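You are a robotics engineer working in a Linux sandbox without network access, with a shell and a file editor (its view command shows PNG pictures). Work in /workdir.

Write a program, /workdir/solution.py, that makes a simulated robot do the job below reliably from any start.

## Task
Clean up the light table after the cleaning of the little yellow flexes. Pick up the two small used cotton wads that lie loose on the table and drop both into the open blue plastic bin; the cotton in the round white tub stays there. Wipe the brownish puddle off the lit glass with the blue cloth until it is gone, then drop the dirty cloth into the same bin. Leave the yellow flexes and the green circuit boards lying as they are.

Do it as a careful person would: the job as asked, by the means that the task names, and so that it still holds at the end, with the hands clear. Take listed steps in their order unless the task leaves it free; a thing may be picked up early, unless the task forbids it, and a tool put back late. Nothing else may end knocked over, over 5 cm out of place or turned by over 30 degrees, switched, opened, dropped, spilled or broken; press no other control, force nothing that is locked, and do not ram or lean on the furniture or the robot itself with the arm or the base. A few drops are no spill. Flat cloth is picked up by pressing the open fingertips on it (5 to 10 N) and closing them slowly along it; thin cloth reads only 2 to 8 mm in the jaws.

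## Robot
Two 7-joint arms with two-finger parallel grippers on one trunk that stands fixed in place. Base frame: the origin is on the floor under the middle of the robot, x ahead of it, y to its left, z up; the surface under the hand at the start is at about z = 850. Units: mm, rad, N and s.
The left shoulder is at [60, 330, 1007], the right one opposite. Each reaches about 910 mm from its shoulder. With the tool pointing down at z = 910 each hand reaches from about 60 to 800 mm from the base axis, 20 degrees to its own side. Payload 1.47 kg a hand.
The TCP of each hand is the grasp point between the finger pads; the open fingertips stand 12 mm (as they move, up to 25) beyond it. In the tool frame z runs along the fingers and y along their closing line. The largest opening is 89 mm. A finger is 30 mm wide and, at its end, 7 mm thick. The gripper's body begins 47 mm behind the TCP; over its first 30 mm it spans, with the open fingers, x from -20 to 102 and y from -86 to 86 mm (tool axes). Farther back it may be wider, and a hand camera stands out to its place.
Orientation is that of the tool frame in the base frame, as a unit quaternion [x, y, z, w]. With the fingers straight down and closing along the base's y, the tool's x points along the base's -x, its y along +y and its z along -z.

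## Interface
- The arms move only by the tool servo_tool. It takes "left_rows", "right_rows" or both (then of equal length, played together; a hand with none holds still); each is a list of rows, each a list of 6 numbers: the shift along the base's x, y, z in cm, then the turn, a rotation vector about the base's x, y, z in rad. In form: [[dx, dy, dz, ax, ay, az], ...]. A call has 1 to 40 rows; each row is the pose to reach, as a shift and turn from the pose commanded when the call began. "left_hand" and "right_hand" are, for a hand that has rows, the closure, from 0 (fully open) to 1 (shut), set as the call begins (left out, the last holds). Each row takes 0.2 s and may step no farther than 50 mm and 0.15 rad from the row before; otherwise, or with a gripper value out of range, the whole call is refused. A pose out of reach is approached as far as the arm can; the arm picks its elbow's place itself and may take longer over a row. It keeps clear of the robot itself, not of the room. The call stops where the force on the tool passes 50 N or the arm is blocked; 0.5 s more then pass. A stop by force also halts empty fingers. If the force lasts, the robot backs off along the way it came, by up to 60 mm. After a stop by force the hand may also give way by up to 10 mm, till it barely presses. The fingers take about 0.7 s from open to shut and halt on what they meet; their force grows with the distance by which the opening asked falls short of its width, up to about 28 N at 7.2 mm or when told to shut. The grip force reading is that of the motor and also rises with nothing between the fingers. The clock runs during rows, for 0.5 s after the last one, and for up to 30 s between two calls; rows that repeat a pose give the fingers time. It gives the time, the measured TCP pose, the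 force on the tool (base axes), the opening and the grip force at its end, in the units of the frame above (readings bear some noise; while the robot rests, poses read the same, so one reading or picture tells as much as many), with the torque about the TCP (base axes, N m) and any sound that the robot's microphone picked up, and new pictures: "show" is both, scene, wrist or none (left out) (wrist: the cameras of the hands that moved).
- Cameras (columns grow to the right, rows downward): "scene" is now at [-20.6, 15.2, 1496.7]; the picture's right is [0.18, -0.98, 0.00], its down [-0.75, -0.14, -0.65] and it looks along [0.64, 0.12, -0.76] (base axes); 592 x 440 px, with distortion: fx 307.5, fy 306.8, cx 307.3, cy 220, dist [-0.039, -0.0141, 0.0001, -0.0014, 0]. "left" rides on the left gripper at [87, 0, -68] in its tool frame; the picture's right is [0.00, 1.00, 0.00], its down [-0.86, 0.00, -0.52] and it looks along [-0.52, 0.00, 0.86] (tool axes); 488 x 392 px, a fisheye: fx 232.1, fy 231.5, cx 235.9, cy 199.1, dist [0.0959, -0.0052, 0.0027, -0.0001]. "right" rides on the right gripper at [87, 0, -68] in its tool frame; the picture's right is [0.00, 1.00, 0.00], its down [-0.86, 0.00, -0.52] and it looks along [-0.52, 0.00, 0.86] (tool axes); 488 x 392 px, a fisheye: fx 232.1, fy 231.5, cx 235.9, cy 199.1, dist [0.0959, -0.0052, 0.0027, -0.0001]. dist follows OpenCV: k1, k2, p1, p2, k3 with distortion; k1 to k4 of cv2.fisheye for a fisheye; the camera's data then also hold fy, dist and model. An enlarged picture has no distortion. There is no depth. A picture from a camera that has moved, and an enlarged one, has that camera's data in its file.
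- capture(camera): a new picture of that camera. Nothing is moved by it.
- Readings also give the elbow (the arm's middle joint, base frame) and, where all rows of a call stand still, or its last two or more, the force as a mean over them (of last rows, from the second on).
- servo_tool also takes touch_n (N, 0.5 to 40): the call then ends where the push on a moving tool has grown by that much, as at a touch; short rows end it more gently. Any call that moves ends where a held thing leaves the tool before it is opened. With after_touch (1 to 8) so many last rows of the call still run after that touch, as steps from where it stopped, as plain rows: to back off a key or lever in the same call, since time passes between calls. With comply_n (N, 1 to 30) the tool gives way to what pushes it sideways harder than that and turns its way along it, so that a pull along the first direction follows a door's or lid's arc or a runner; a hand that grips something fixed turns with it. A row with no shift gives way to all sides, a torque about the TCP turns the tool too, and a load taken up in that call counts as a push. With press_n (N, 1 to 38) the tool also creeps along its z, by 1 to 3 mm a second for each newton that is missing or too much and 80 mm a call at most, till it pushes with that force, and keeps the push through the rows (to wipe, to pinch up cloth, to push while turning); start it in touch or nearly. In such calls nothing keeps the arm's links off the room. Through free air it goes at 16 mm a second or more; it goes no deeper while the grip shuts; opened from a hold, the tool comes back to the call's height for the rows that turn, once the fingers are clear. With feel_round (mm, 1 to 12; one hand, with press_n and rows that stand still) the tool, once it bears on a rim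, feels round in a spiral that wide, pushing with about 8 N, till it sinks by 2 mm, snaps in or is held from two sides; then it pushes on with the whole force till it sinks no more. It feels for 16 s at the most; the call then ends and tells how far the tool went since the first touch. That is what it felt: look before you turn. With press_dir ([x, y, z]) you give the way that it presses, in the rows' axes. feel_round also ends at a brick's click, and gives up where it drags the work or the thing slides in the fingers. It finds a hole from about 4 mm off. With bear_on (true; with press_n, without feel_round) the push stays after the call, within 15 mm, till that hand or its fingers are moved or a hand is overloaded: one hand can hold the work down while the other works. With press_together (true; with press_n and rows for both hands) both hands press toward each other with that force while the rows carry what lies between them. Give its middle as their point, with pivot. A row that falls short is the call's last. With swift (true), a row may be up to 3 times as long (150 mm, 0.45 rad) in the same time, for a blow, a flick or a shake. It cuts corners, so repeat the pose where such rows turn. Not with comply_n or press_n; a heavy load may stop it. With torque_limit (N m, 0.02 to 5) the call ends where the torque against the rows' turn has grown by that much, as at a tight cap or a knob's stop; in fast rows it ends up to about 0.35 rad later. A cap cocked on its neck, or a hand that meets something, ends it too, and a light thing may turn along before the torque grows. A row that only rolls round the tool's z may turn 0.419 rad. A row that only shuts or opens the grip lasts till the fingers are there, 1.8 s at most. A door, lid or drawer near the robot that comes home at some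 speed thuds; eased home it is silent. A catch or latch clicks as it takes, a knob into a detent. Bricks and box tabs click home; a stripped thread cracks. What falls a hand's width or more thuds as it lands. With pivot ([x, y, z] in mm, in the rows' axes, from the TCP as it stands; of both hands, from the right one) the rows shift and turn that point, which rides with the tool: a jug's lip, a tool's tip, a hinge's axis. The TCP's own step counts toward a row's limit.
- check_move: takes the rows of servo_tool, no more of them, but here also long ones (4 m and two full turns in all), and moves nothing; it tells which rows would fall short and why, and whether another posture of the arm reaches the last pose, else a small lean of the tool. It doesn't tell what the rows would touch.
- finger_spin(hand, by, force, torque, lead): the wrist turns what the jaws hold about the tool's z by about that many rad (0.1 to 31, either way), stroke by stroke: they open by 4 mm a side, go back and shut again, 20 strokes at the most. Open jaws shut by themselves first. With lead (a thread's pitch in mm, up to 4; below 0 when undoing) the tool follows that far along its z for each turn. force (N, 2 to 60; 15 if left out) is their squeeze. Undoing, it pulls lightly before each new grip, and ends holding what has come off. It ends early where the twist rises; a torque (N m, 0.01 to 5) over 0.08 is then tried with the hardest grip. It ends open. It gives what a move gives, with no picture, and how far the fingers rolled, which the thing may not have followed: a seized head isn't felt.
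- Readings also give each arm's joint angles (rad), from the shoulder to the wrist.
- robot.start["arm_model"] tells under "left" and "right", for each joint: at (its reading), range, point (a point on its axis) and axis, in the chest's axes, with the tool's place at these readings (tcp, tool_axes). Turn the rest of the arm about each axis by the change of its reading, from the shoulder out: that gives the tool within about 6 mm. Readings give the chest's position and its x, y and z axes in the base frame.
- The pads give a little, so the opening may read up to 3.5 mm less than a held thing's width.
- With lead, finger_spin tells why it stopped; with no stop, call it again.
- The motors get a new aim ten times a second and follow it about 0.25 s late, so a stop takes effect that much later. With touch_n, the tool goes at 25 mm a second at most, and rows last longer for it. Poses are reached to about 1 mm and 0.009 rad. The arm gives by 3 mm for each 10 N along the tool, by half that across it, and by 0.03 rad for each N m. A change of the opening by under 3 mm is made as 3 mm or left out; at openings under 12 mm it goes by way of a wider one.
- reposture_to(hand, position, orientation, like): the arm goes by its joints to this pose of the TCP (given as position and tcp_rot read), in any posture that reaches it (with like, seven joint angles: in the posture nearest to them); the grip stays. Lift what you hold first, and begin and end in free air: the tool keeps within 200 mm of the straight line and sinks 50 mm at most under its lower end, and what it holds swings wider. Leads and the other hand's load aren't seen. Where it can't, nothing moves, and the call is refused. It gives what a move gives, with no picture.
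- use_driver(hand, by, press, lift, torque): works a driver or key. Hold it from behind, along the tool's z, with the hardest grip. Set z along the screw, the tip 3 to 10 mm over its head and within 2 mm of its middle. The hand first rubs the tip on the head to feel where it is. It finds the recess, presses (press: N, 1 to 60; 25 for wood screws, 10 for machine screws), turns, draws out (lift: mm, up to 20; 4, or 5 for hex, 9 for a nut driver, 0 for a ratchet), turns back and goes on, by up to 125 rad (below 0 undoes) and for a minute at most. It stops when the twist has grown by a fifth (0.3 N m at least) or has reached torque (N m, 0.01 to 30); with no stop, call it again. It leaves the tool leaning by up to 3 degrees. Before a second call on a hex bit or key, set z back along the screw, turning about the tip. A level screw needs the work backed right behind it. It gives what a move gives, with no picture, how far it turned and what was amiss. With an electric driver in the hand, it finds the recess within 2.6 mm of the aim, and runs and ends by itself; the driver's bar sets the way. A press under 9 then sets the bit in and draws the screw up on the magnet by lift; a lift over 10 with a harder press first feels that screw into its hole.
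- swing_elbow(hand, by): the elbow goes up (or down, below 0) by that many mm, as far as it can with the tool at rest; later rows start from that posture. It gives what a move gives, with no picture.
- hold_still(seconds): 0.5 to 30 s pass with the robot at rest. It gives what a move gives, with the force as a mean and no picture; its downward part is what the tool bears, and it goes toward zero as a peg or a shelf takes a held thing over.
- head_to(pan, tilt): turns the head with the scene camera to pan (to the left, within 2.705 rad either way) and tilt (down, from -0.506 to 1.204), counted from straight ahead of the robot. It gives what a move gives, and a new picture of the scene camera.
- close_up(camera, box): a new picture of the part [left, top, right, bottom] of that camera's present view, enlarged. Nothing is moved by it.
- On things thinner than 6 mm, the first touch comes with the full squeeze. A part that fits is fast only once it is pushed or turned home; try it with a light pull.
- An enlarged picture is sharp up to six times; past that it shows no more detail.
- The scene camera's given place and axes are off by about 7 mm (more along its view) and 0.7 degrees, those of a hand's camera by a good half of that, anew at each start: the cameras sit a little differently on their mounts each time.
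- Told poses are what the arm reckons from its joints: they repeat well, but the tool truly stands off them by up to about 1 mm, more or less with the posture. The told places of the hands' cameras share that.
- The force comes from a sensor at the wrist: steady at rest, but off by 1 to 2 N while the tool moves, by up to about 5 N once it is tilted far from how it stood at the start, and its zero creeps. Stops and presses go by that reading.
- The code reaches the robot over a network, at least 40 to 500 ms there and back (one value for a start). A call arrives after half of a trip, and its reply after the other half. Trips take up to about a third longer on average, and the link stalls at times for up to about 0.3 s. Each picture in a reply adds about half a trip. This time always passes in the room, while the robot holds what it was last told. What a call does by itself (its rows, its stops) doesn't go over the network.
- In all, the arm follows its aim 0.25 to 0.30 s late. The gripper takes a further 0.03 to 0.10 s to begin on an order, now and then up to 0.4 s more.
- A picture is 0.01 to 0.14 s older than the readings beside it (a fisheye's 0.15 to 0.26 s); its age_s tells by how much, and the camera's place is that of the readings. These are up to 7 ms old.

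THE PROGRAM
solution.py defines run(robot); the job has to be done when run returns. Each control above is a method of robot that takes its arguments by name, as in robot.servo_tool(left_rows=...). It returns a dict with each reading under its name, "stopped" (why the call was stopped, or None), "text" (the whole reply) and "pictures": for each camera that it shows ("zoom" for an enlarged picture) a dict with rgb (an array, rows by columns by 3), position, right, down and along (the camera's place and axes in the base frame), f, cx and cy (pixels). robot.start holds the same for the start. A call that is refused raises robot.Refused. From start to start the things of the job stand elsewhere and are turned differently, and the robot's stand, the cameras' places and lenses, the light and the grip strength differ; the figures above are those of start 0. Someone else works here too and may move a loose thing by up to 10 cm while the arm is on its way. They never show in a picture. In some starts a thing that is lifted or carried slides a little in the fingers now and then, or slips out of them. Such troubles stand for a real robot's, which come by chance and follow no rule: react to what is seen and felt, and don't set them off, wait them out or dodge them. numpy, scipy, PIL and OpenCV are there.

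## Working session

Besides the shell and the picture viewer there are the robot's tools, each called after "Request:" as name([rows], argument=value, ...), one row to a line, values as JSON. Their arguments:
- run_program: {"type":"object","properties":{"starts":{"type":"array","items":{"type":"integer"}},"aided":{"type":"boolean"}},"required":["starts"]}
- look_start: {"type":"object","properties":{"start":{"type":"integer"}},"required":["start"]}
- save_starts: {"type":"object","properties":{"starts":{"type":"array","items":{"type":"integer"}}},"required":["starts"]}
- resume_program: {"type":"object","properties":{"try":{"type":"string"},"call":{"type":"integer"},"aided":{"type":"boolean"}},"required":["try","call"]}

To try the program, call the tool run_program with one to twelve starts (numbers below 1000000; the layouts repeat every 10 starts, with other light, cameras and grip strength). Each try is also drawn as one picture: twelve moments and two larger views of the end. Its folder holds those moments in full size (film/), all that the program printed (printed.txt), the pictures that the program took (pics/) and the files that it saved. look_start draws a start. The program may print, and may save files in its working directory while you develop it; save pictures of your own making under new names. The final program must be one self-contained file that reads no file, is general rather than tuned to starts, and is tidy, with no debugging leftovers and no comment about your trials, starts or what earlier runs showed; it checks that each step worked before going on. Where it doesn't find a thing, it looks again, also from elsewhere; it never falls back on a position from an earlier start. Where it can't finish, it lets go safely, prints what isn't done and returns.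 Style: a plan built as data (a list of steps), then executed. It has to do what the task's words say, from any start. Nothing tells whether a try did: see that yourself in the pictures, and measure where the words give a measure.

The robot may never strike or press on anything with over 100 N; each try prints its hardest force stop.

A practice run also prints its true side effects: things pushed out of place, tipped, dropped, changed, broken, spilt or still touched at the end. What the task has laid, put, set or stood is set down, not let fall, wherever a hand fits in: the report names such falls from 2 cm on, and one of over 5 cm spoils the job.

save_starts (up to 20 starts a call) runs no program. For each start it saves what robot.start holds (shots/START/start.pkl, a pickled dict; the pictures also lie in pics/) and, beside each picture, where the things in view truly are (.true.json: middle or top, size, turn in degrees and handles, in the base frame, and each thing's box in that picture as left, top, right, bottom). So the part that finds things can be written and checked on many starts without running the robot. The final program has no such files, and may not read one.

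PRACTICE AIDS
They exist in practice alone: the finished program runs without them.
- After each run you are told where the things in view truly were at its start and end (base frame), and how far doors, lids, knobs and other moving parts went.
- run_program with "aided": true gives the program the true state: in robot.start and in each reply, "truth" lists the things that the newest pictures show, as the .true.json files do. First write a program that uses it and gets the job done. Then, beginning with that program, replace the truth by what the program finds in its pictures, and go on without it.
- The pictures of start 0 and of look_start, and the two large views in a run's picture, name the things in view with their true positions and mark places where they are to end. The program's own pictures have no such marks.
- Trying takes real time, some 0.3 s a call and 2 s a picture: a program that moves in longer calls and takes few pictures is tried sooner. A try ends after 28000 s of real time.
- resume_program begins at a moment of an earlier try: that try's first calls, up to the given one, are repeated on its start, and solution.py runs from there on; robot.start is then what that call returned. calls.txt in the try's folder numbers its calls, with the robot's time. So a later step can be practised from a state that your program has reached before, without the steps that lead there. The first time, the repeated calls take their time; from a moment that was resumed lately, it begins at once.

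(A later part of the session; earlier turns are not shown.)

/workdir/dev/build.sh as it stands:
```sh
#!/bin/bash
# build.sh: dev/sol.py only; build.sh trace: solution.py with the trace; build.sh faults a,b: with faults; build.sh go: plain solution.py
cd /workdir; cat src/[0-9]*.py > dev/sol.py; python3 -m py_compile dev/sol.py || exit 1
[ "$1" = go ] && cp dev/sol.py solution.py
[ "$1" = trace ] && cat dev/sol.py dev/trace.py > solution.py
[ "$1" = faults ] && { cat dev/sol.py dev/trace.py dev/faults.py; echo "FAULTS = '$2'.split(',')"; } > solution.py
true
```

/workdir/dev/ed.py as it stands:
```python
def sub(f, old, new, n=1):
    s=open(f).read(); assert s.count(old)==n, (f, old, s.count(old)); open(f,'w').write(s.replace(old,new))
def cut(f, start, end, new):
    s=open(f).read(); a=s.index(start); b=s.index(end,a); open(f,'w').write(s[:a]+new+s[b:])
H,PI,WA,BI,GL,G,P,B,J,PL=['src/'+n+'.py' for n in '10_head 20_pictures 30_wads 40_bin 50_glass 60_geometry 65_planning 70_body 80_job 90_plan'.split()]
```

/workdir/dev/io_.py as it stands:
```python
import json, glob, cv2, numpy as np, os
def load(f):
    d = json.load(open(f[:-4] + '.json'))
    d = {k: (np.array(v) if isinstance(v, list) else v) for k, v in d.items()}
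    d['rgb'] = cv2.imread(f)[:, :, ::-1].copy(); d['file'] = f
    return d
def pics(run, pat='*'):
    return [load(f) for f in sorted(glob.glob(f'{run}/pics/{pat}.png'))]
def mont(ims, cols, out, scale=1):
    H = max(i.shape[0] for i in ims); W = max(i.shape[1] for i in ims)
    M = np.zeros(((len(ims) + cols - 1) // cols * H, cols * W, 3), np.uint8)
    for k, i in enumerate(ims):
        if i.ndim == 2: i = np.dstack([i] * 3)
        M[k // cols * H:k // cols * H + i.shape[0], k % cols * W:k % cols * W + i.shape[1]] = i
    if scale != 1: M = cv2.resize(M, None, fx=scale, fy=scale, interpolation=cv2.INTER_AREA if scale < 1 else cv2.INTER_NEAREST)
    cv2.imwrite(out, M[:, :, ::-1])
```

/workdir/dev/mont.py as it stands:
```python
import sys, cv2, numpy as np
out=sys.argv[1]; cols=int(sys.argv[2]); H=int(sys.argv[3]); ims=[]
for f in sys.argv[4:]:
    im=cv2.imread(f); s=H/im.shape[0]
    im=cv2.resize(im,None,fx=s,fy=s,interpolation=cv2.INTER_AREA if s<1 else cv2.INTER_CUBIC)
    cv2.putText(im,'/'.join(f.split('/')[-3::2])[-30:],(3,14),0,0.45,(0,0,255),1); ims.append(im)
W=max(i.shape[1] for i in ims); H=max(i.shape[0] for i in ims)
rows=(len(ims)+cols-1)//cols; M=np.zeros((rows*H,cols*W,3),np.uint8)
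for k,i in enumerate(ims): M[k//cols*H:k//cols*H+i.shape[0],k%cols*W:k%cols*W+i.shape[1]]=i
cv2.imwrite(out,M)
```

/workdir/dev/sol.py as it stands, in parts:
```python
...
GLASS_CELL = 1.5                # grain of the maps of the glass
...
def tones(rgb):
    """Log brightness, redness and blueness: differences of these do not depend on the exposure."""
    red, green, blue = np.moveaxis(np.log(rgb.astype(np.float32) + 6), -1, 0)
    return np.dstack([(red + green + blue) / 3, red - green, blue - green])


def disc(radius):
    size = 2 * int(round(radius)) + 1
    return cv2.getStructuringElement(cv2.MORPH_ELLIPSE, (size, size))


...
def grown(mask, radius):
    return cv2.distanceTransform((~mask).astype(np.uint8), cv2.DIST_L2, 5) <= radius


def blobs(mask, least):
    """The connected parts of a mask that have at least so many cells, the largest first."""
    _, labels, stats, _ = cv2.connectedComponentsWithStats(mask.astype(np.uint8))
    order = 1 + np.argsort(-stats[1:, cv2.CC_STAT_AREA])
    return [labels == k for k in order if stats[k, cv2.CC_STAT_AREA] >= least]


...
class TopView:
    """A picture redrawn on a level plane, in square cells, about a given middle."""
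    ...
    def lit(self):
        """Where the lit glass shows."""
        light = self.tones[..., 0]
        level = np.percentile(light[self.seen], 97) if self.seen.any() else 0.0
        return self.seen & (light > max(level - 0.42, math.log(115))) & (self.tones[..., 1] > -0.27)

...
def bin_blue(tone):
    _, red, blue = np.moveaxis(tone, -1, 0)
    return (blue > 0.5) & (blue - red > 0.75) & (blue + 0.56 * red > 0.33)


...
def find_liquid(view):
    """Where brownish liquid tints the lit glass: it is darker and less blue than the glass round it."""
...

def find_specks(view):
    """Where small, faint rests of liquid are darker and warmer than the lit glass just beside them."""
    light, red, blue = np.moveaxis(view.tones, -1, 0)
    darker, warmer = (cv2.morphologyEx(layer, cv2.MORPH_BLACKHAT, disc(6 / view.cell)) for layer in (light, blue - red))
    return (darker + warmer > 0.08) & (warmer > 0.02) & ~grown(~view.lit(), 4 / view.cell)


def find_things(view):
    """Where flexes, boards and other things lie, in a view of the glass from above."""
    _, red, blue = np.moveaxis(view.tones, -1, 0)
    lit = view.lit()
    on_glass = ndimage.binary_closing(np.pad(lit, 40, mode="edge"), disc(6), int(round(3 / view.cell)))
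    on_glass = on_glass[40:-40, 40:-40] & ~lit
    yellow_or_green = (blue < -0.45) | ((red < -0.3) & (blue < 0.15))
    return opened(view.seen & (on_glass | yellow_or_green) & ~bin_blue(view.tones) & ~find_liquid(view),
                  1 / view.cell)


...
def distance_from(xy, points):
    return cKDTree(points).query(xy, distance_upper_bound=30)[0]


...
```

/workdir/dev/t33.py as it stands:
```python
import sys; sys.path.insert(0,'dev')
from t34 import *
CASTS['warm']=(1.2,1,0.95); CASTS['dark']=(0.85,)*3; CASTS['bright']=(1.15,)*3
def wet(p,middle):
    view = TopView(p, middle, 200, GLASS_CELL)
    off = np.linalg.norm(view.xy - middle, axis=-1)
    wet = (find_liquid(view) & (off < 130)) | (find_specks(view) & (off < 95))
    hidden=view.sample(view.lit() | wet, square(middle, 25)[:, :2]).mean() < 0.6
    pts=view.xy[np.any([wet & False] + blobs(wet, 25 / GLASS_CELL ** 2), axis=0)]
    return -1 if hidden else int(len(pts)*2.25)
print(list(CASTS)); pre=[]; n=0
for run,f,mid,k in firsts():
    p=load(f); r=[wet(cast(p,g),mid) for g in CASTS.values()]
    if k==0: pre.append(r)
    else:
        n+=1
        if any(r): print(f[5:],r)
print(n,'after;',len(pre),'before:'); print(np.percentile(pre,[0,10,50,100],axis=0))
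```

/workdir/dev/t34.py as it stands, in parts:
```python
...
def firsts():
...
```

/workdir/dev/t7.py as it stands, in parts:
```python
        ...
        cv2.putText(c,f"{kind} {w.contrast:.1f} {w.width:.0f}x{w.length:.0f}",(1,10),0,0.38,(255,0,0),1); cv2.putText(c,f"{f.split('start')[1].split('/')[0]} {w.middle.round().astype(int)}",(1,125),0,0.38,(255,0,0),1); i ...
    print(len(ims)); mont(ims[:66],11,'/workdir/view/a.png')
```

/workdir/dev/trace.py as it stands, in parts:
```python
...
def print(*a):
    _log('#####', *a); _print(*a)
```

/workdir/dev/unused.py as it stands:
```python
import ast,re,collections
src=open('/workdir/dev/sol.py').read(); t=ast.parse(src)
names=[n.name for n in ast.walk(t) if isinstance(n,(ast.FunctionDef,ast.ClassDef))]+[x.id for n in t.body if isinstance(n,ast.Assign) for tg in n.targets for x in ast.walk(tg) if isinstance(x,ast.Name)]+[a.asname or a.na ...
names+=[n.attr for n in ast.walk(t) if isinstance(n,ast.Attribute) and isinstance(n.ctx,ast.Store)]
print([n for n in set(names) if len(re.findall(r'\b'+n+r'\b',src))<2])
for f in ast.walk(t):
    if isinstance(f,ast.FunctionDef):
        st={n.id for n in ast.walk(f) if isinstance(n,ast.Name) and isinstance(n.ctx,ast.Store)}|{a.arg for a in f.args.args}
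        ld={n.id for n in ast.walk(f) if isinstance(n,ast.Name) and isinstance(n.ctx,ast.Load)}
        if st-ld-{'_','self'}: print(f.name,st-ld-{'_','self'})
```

```bash
cd /workdir && cat > dev/t39.py <<'EOF'
import sys; sys.path.insert(0,'dev')
from t34 import *
rows=[]; ims=[]
for run,f,mid,k in firsts():
    if k==0:
        v=TopView(load(f),mid,200,GLASS_CELL); w=find_liquid(v)&(np.linalg.norm(v.xy-mid,axis=-1)<130)
        pud=v.xy[w]; continue
    v=TopView(load(f),mid,200,GLASS_CELL)
    light,red,blue=np.moveaxis(v.tones,-1,0)
    darker,warmer=(cv2.morphologyEx(l,cv2.MORPH_BLACKHAT,disc(6/v.cell)) for l in (light,blue-red))
    ok=~grown(~v.lit(),4/v.cell)&(np.linalg.norm(v.xy-mid,axis=-1)<95)
    near=ok&(distance_from(v.xy,pud)<20) if len(pud) else ok
    # level reached over at least 11 cells
    def level(score,m):
        for t in np.arange(0.3,0,-0.0025):
            b=blobs((score>t)&m,25/v.cell**2)
            if b: return t, v.xy[b[0]].mean(0)-mid
        return 0,np.zeros(2)
    a,pa=level(darker,near); b,pb=level(darker+warmer,near); c,pc=level(darker,ok)
    rows.append((a,b,c,f[5:],pa.round(),pc.round())); 
    im=np.clip(255-darker*2500,0,255).astype(np.uint8)*ok; ims.append((a,im[65:200,65:200].astype(np.uint8),f[5:-9]))
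rows.sort(key=lambda r:-r[0])
print(len(rows))
for r in rows[:30]: print('%.3f %.3f %.3f'%r[:3],*r[3:])
print(np.percentile([r[:3] for r in rows],[10,50,75],axis=0))
ims.sort(key=lambda r:-r[0])
out=[]
for a,im,n in ims[:24]:
    im=cv2.cvtColor(cv2.resize(im,None,fx=1.9,fy=1.9),cv2.COLOR_GRAY2RGB); cv2.putText(im,n,(2,12),0,0.4,(255,0,0)); out.append(im)
mont(out,6,'view/a.png')
EOF
python3 dev/t39.py
```

```text
65
0.172 0.300 0.172 024_start106/pics/164_zoom.png [-10. -43.] [-10. -43.]
0.155 0.250 0.155 032_start71/pics/174_zoom.png [53. 18.] [53. 18.]
0.145 0.232 0.145 026_start40/pics/222_zoom.png [-21.  69.] [-21.  69.]
0.125 0.235 0.137 012_start8/pics/122_zoom.png [69. 10.] [70. 10.]
0.112 0.142 0.112 032_start76/pics/172_zoom.png [25. 43.] [25. 43.]
0.110 0.165 0.110 023_start23/pics/146_zoom.png [-20.  44.] [-20.  44.]
0.092 0.162 0.092 026_start47/pics/214_zoom.png [ 43. -50.] [ 43. -50.]
0.065 0.070 0.065 026_start40/pics/246_zoom.png [45. 19.] [45. 19.]
0.060 0.060 0.060 027_start56/pics/257_zoom.png [-13. -48.] [-13. -48.]
0.050 0.050 0.050 032_start73/pics/169_zoom.png [-1. 32.] [-1. 32.]
0.020 0.020 0.020 029_start63/pics/231_zoom.png [-35.  49.] [-35.  49.]
0.017 0.017 0.017 026_start47/pics/238_zoom.png [59.  8.] [59.  8.]
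0.017 0.020 0.017 029_start60/pics/341_zoom.png [-14. -24.] [-5. 85.]
0.017 0.017 0.017 032_start71/pics/200_zoom.png [ 30. -54.] [ 30. -54.]
0.015 0.015 0.017 012_start6/pics/155_zoom.png [18. 57.] [19. 60.]
0.015 0.017 0.015 018_start26/pics/131_zoom.png [-6. 38.] [ 3. 60.]
0.015 0.020 0.015 025_start41/pics/244_zoom.png [ -7. -13.] [ -7. -13.]
0.015 0.020 0.015 028_start55/pics/230_zoom.png [ 6. 30.] [-12. -87.]
0.015 0.017 0.015 030_start681906/pics/158_zoom.png [-26.  42.] [-0. 52.]
0.015 0.017 0.015 032_start72/pics/179_zoom.png [65. 14.] [65. 14.]
0.012 0.012 0.012 011_start0/pics/115_zoom.png [-11. -41.] [-11. -41.]
0.012 0.015 0.012 026_start48/pics/219_zoom.png [15. 37.] [15. 37.]
0.012 0.012 0.012 028_start50/pics/189_zoom.png [-15. -22.] [-15. -22.]
0.012 0.015 0.012 029_start68/pics/312_zoom.png [15. 41.] [15. 41.]
0.012 0.017 0.012 030_start349127/pics/146_zoom.png [15. 38.] [15. 38.]
0.012 0.015 0.012 030_start417563/pics/157_zoom.png [ 31. -44.] [ 31. -44.]
0.012 0.015 0.012 031_start875438/pics/152_zoom.png [59.  5.] [59.  5.]
0.012 0.015 0.012 032_start78/pics/153_zoom.png [62. 11.] [62. 11.]
0.010 0.012 0.010 012_start1/pics/119_zoom.png [ 36. -45.] [ 31. -68.]
0.010 0.015 0.010 012_start2/pics/127_zoom.png [32. -1.] [ -1. -77.]
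[[0.01 0.01 0.01]
 [0.01 0.01 0.01]
 [0.01 0.02 0.01]]
```

View /workdir/view/a.png

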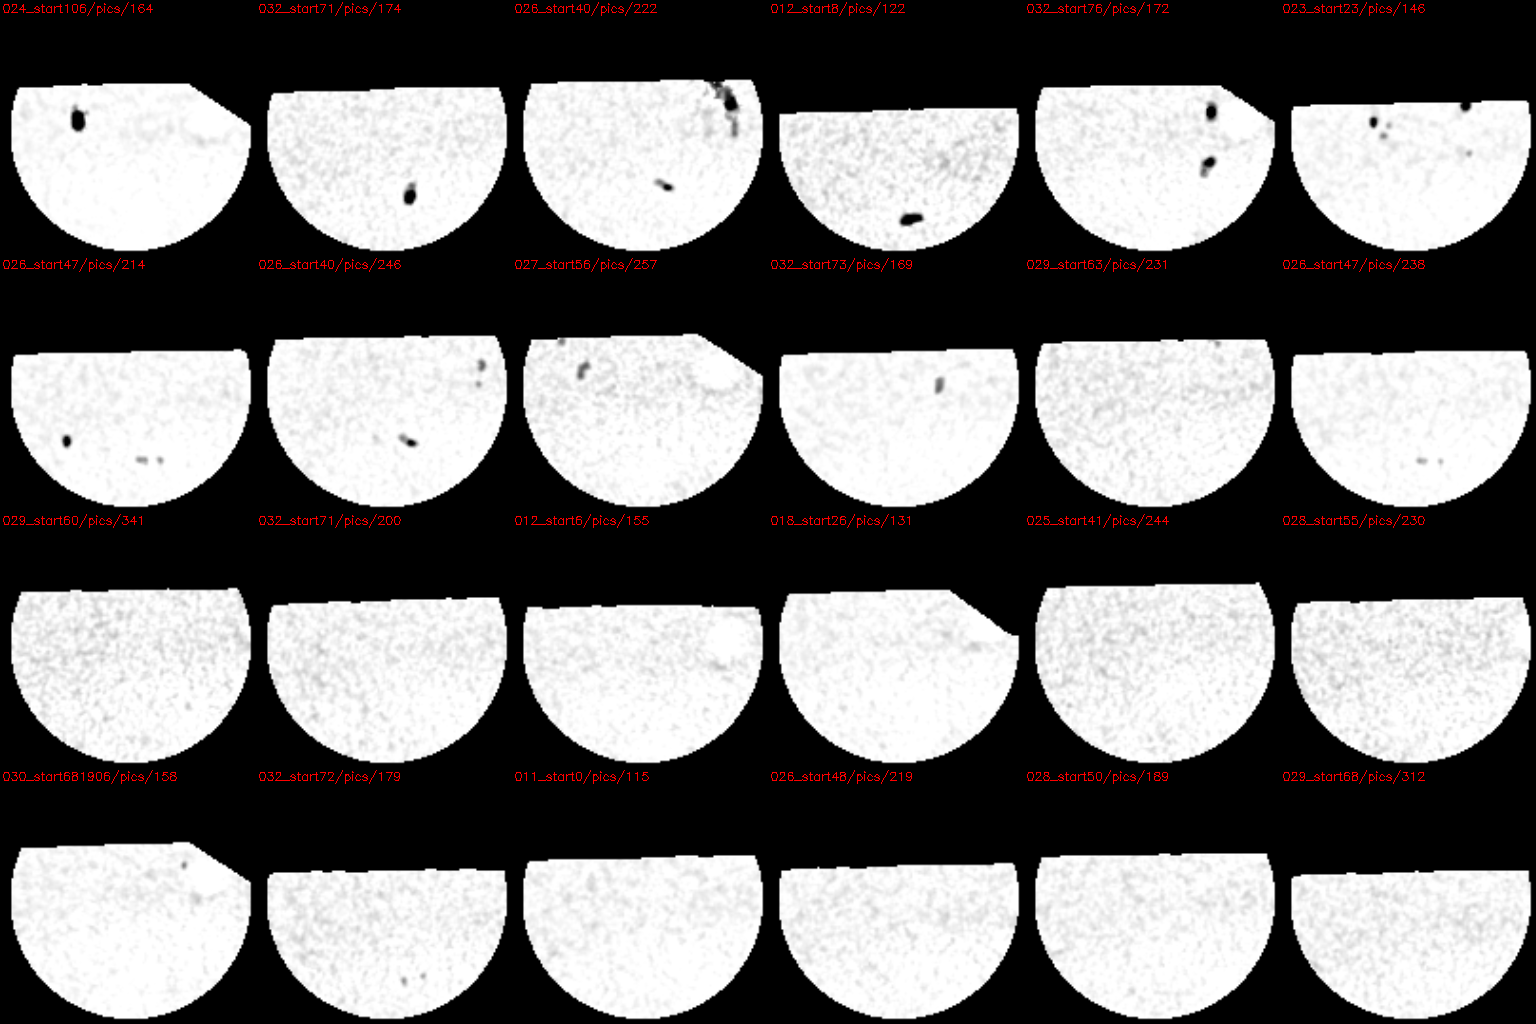

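```bash
cd /workdir && cat > dev/t40.py <<'EOF'
import sys; sys.path.insert(0,'dev')
from t34 import *
rows=[]
for run,f,mid,k in firsts():
    if k==0: continue
    v=TopView(load(f),mid,200,GLASS_CELL)
    ok=~grown(~v.lit(),4/v.cell)&(np.linalg.norm(v.xy-mid,axis=-1)<95)
    def level(score,area):
        for t in np.arange(0.2,0,-0.0025):
            if blobs((score>t)&ok,area/v.cell**2): return t
        return 0
    r=[]
    for rad in (6,9,12):
        d=cv2.morphologyEx(v.tones[...,0],cv2.MORPH_BLACKHAT,disc(rad/v.cell))
        r+= [level(d,25),level(d,11)]
    rows.append((r,f[5:]))
rows.sort(key=lambda r:-r[0][1])
np.set_printoptions(precision=3)
for r,f in rows[7:22]: print(np.array(r),f)
print(np.max([r for r,f in rows[22:]],axis=0))
EOF
python3 dev/t40.py
```

```text
[0.065 0.095 0.067 0.1   0.065 0.1  ] 026_start40/pics/246_zoom.png
[0.06  0.06  0.06  0.06  0.062 0.065] 027_start56/pics/257_zoom.png
[0.05  0.057 0.052 0.06  0.057 0.062] 032_start73/pics/169_zoom.png
[0.015 0.037 0.02  0.037 0.027 0.042] 030_start681906/pics/158_zoom.png
[0.01  0.03  0.012 0.03  0.017 0.027] 027_start51/pics/232_zoom.png
[0.015 0.03  0.017 0.03  0.02  0.032] 032_start72/pics/179_zoom.png
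[0.012 0.03  0.012 0.032 0.017 0.032] 032_start78/pics/153_zoom.png
[0.017 0.027 0.02  0.035 0.02  0.035] 026_start47/pics/238_zoom.png
[0.02  0.025 0.022 0.03  0.03  0.042] 029_start63/pics/231_zoom.png
[0.007 0.025 0.01  0.027 0.012 0.025] 032_start70/pics/163_zoom.png
[0.017 0.022 0.022 0.025 0.025 0.03 ] 012_start6/pics/155_zoom.png
[0.015 0.022 0.02  0.022 0.022 0.025] 025_start41/pics/244_zoom.png
[0.012 0.022 0.017 0.027 0.025 0.027] 031_start875438/pics/152_zoom.png
[0.015 0.02  0.025 0.027 0.027 0.027] 028_start55/pics/230_zoom.png
[0.017 0.02  0.022 0.025 0.022 0.027] 029_start60/pics/341_zoom.png
[0.017 0.02  0.02  0.022 0.027 0.03 ]
```

```bash
cd /workdir && python3 - <<'EOF'
import sys; sys.path.insert(0,'dev')
from ed import *
cut(GL,'def find_specks(view):','def find_things(','''def find_specks(view):
    """Where small rests of liquid, down to a thin grey film, are darker than the lit glass just beside them."""
    darker = cv2.morphologyEx(view.tones[..., 0], cv2.MORPH_BLACKHAT, disc(9 / view.cell))
    return (darker > 0.04) & ~grown(~view.lit(), 4 / view.cell)


''')
EOF
dev/build.sh; python3 dev/t33.py
```

```text
['none', 'red', 'blue', 'green', 'magenta', 'dark', 'bright', 'warm']
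012_start8/pics/122_zoom.png [153, 153, 153, 153, 153, 153, 132, 153]
023_start23/pics/146_zoom.png [110, 110, 110, 110, 110, 110, 110, 110]
024_start106/pics/164_zoom.png [195, 195, 195, 195, 195, 92, 182, 195]
025_start45/pics/159_zoom.png [0, 0, 0, 0, 0, 139, 0, 0]
026_start40/pics/222_zoom.png [540, 544, 537, 546, 540, 544, 528, 542]
026_start40/pics/246_zoom.png [101, 103, 92, 103, 87, 105, 60, 103]
026_start42/pics/204_zoom.png [-1, -1, -1, -1, -1, -1, -1, -1]
026_start47/pics/214_zoom.png [56, 56, 56, 56, 56, 56, 56, 56]
027_start56/pics/257_zoom.png [69, 69, 69, 69, 69, 69, 40, 69]
029_start62/pics/312_zoom.png [-1, -1, -1, -1, -1, -1, -1, -1]
032_start71/pics/174_zoom.png [137, 137, 137, 137, 137, 135, 112, 137]
032_start73/pics/169_zoom.png [60, 60, 60, 60, 60, 60, 60, 60]
032_start76/pics/172_zoom.png [182, 180, 180, 177, 182, 58, 191, 180]
65 after; 69 before:
[[2979.  2974.  2990.  2974.  2981.  2981.  3091.  2974. ]
 [5057.4 5048.4 5060.2 5059.6 5057.4 5052.4 4719.4 5045.2]
 [5314.  5310.  5319.  5316.  5312.  5319.  5269.  5303. ]
 [5782.  5778.  5798.  5791.  5787.  6075.  5778.  5906. ]]
```

```bash
cd /workdir && dev/build.sh go && python3 dev/unused.py; wc solution.py; awk 'length>120' solution.py | wc -l; grep -n -i "open(\|truth\|log.txt\|start [0-9]\|trial\|debug\|earlier run" solution.py; md5sum solution.py; cat > dev/ends.py <<'EOF'
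# ends.py runs...: wads in the bin, the glass at the last look, the cloth in the bin (plain builds)
import sys; sys.path.insert(0,'dev')
from io_ import *
import sol, subprocess
F=[]
for run in sys.argv[1:]:
    Z=[load(f) for f in sorted(glob.glob(run+'/pics/*zoom.png'))]
    blue=[z for z in Z if sol.bin_blue(sol.tones(z['rgb'])).mean()>0.45 and z['position'][2]<1400]
    glass=[z for z in Z if z['position'][2]<1400 and z['along'][2]>-0.9 and (z['rgb'].mean(axis=2)>120).mean()>0.15][-1]
    wads=[z for z in blue if z['file']<glass['file']][-1]
    F+=[wads['file'],glass['file'],blue[-1]['file']]
subprocess.run(['python3','dev/mont.py','view/a.png','6','270']+F)
EOF
```

```text
['run']
 1403  8022 66240 solution.py
0
c7a9cc2214cacf380360ee6c41ceef2e  solution.py
```

Request:
run_program(starts=[520114,640229])

```text
start 520114: the simulator could not run this start; take another

start 640229: the simulator could not run this start; take another
```

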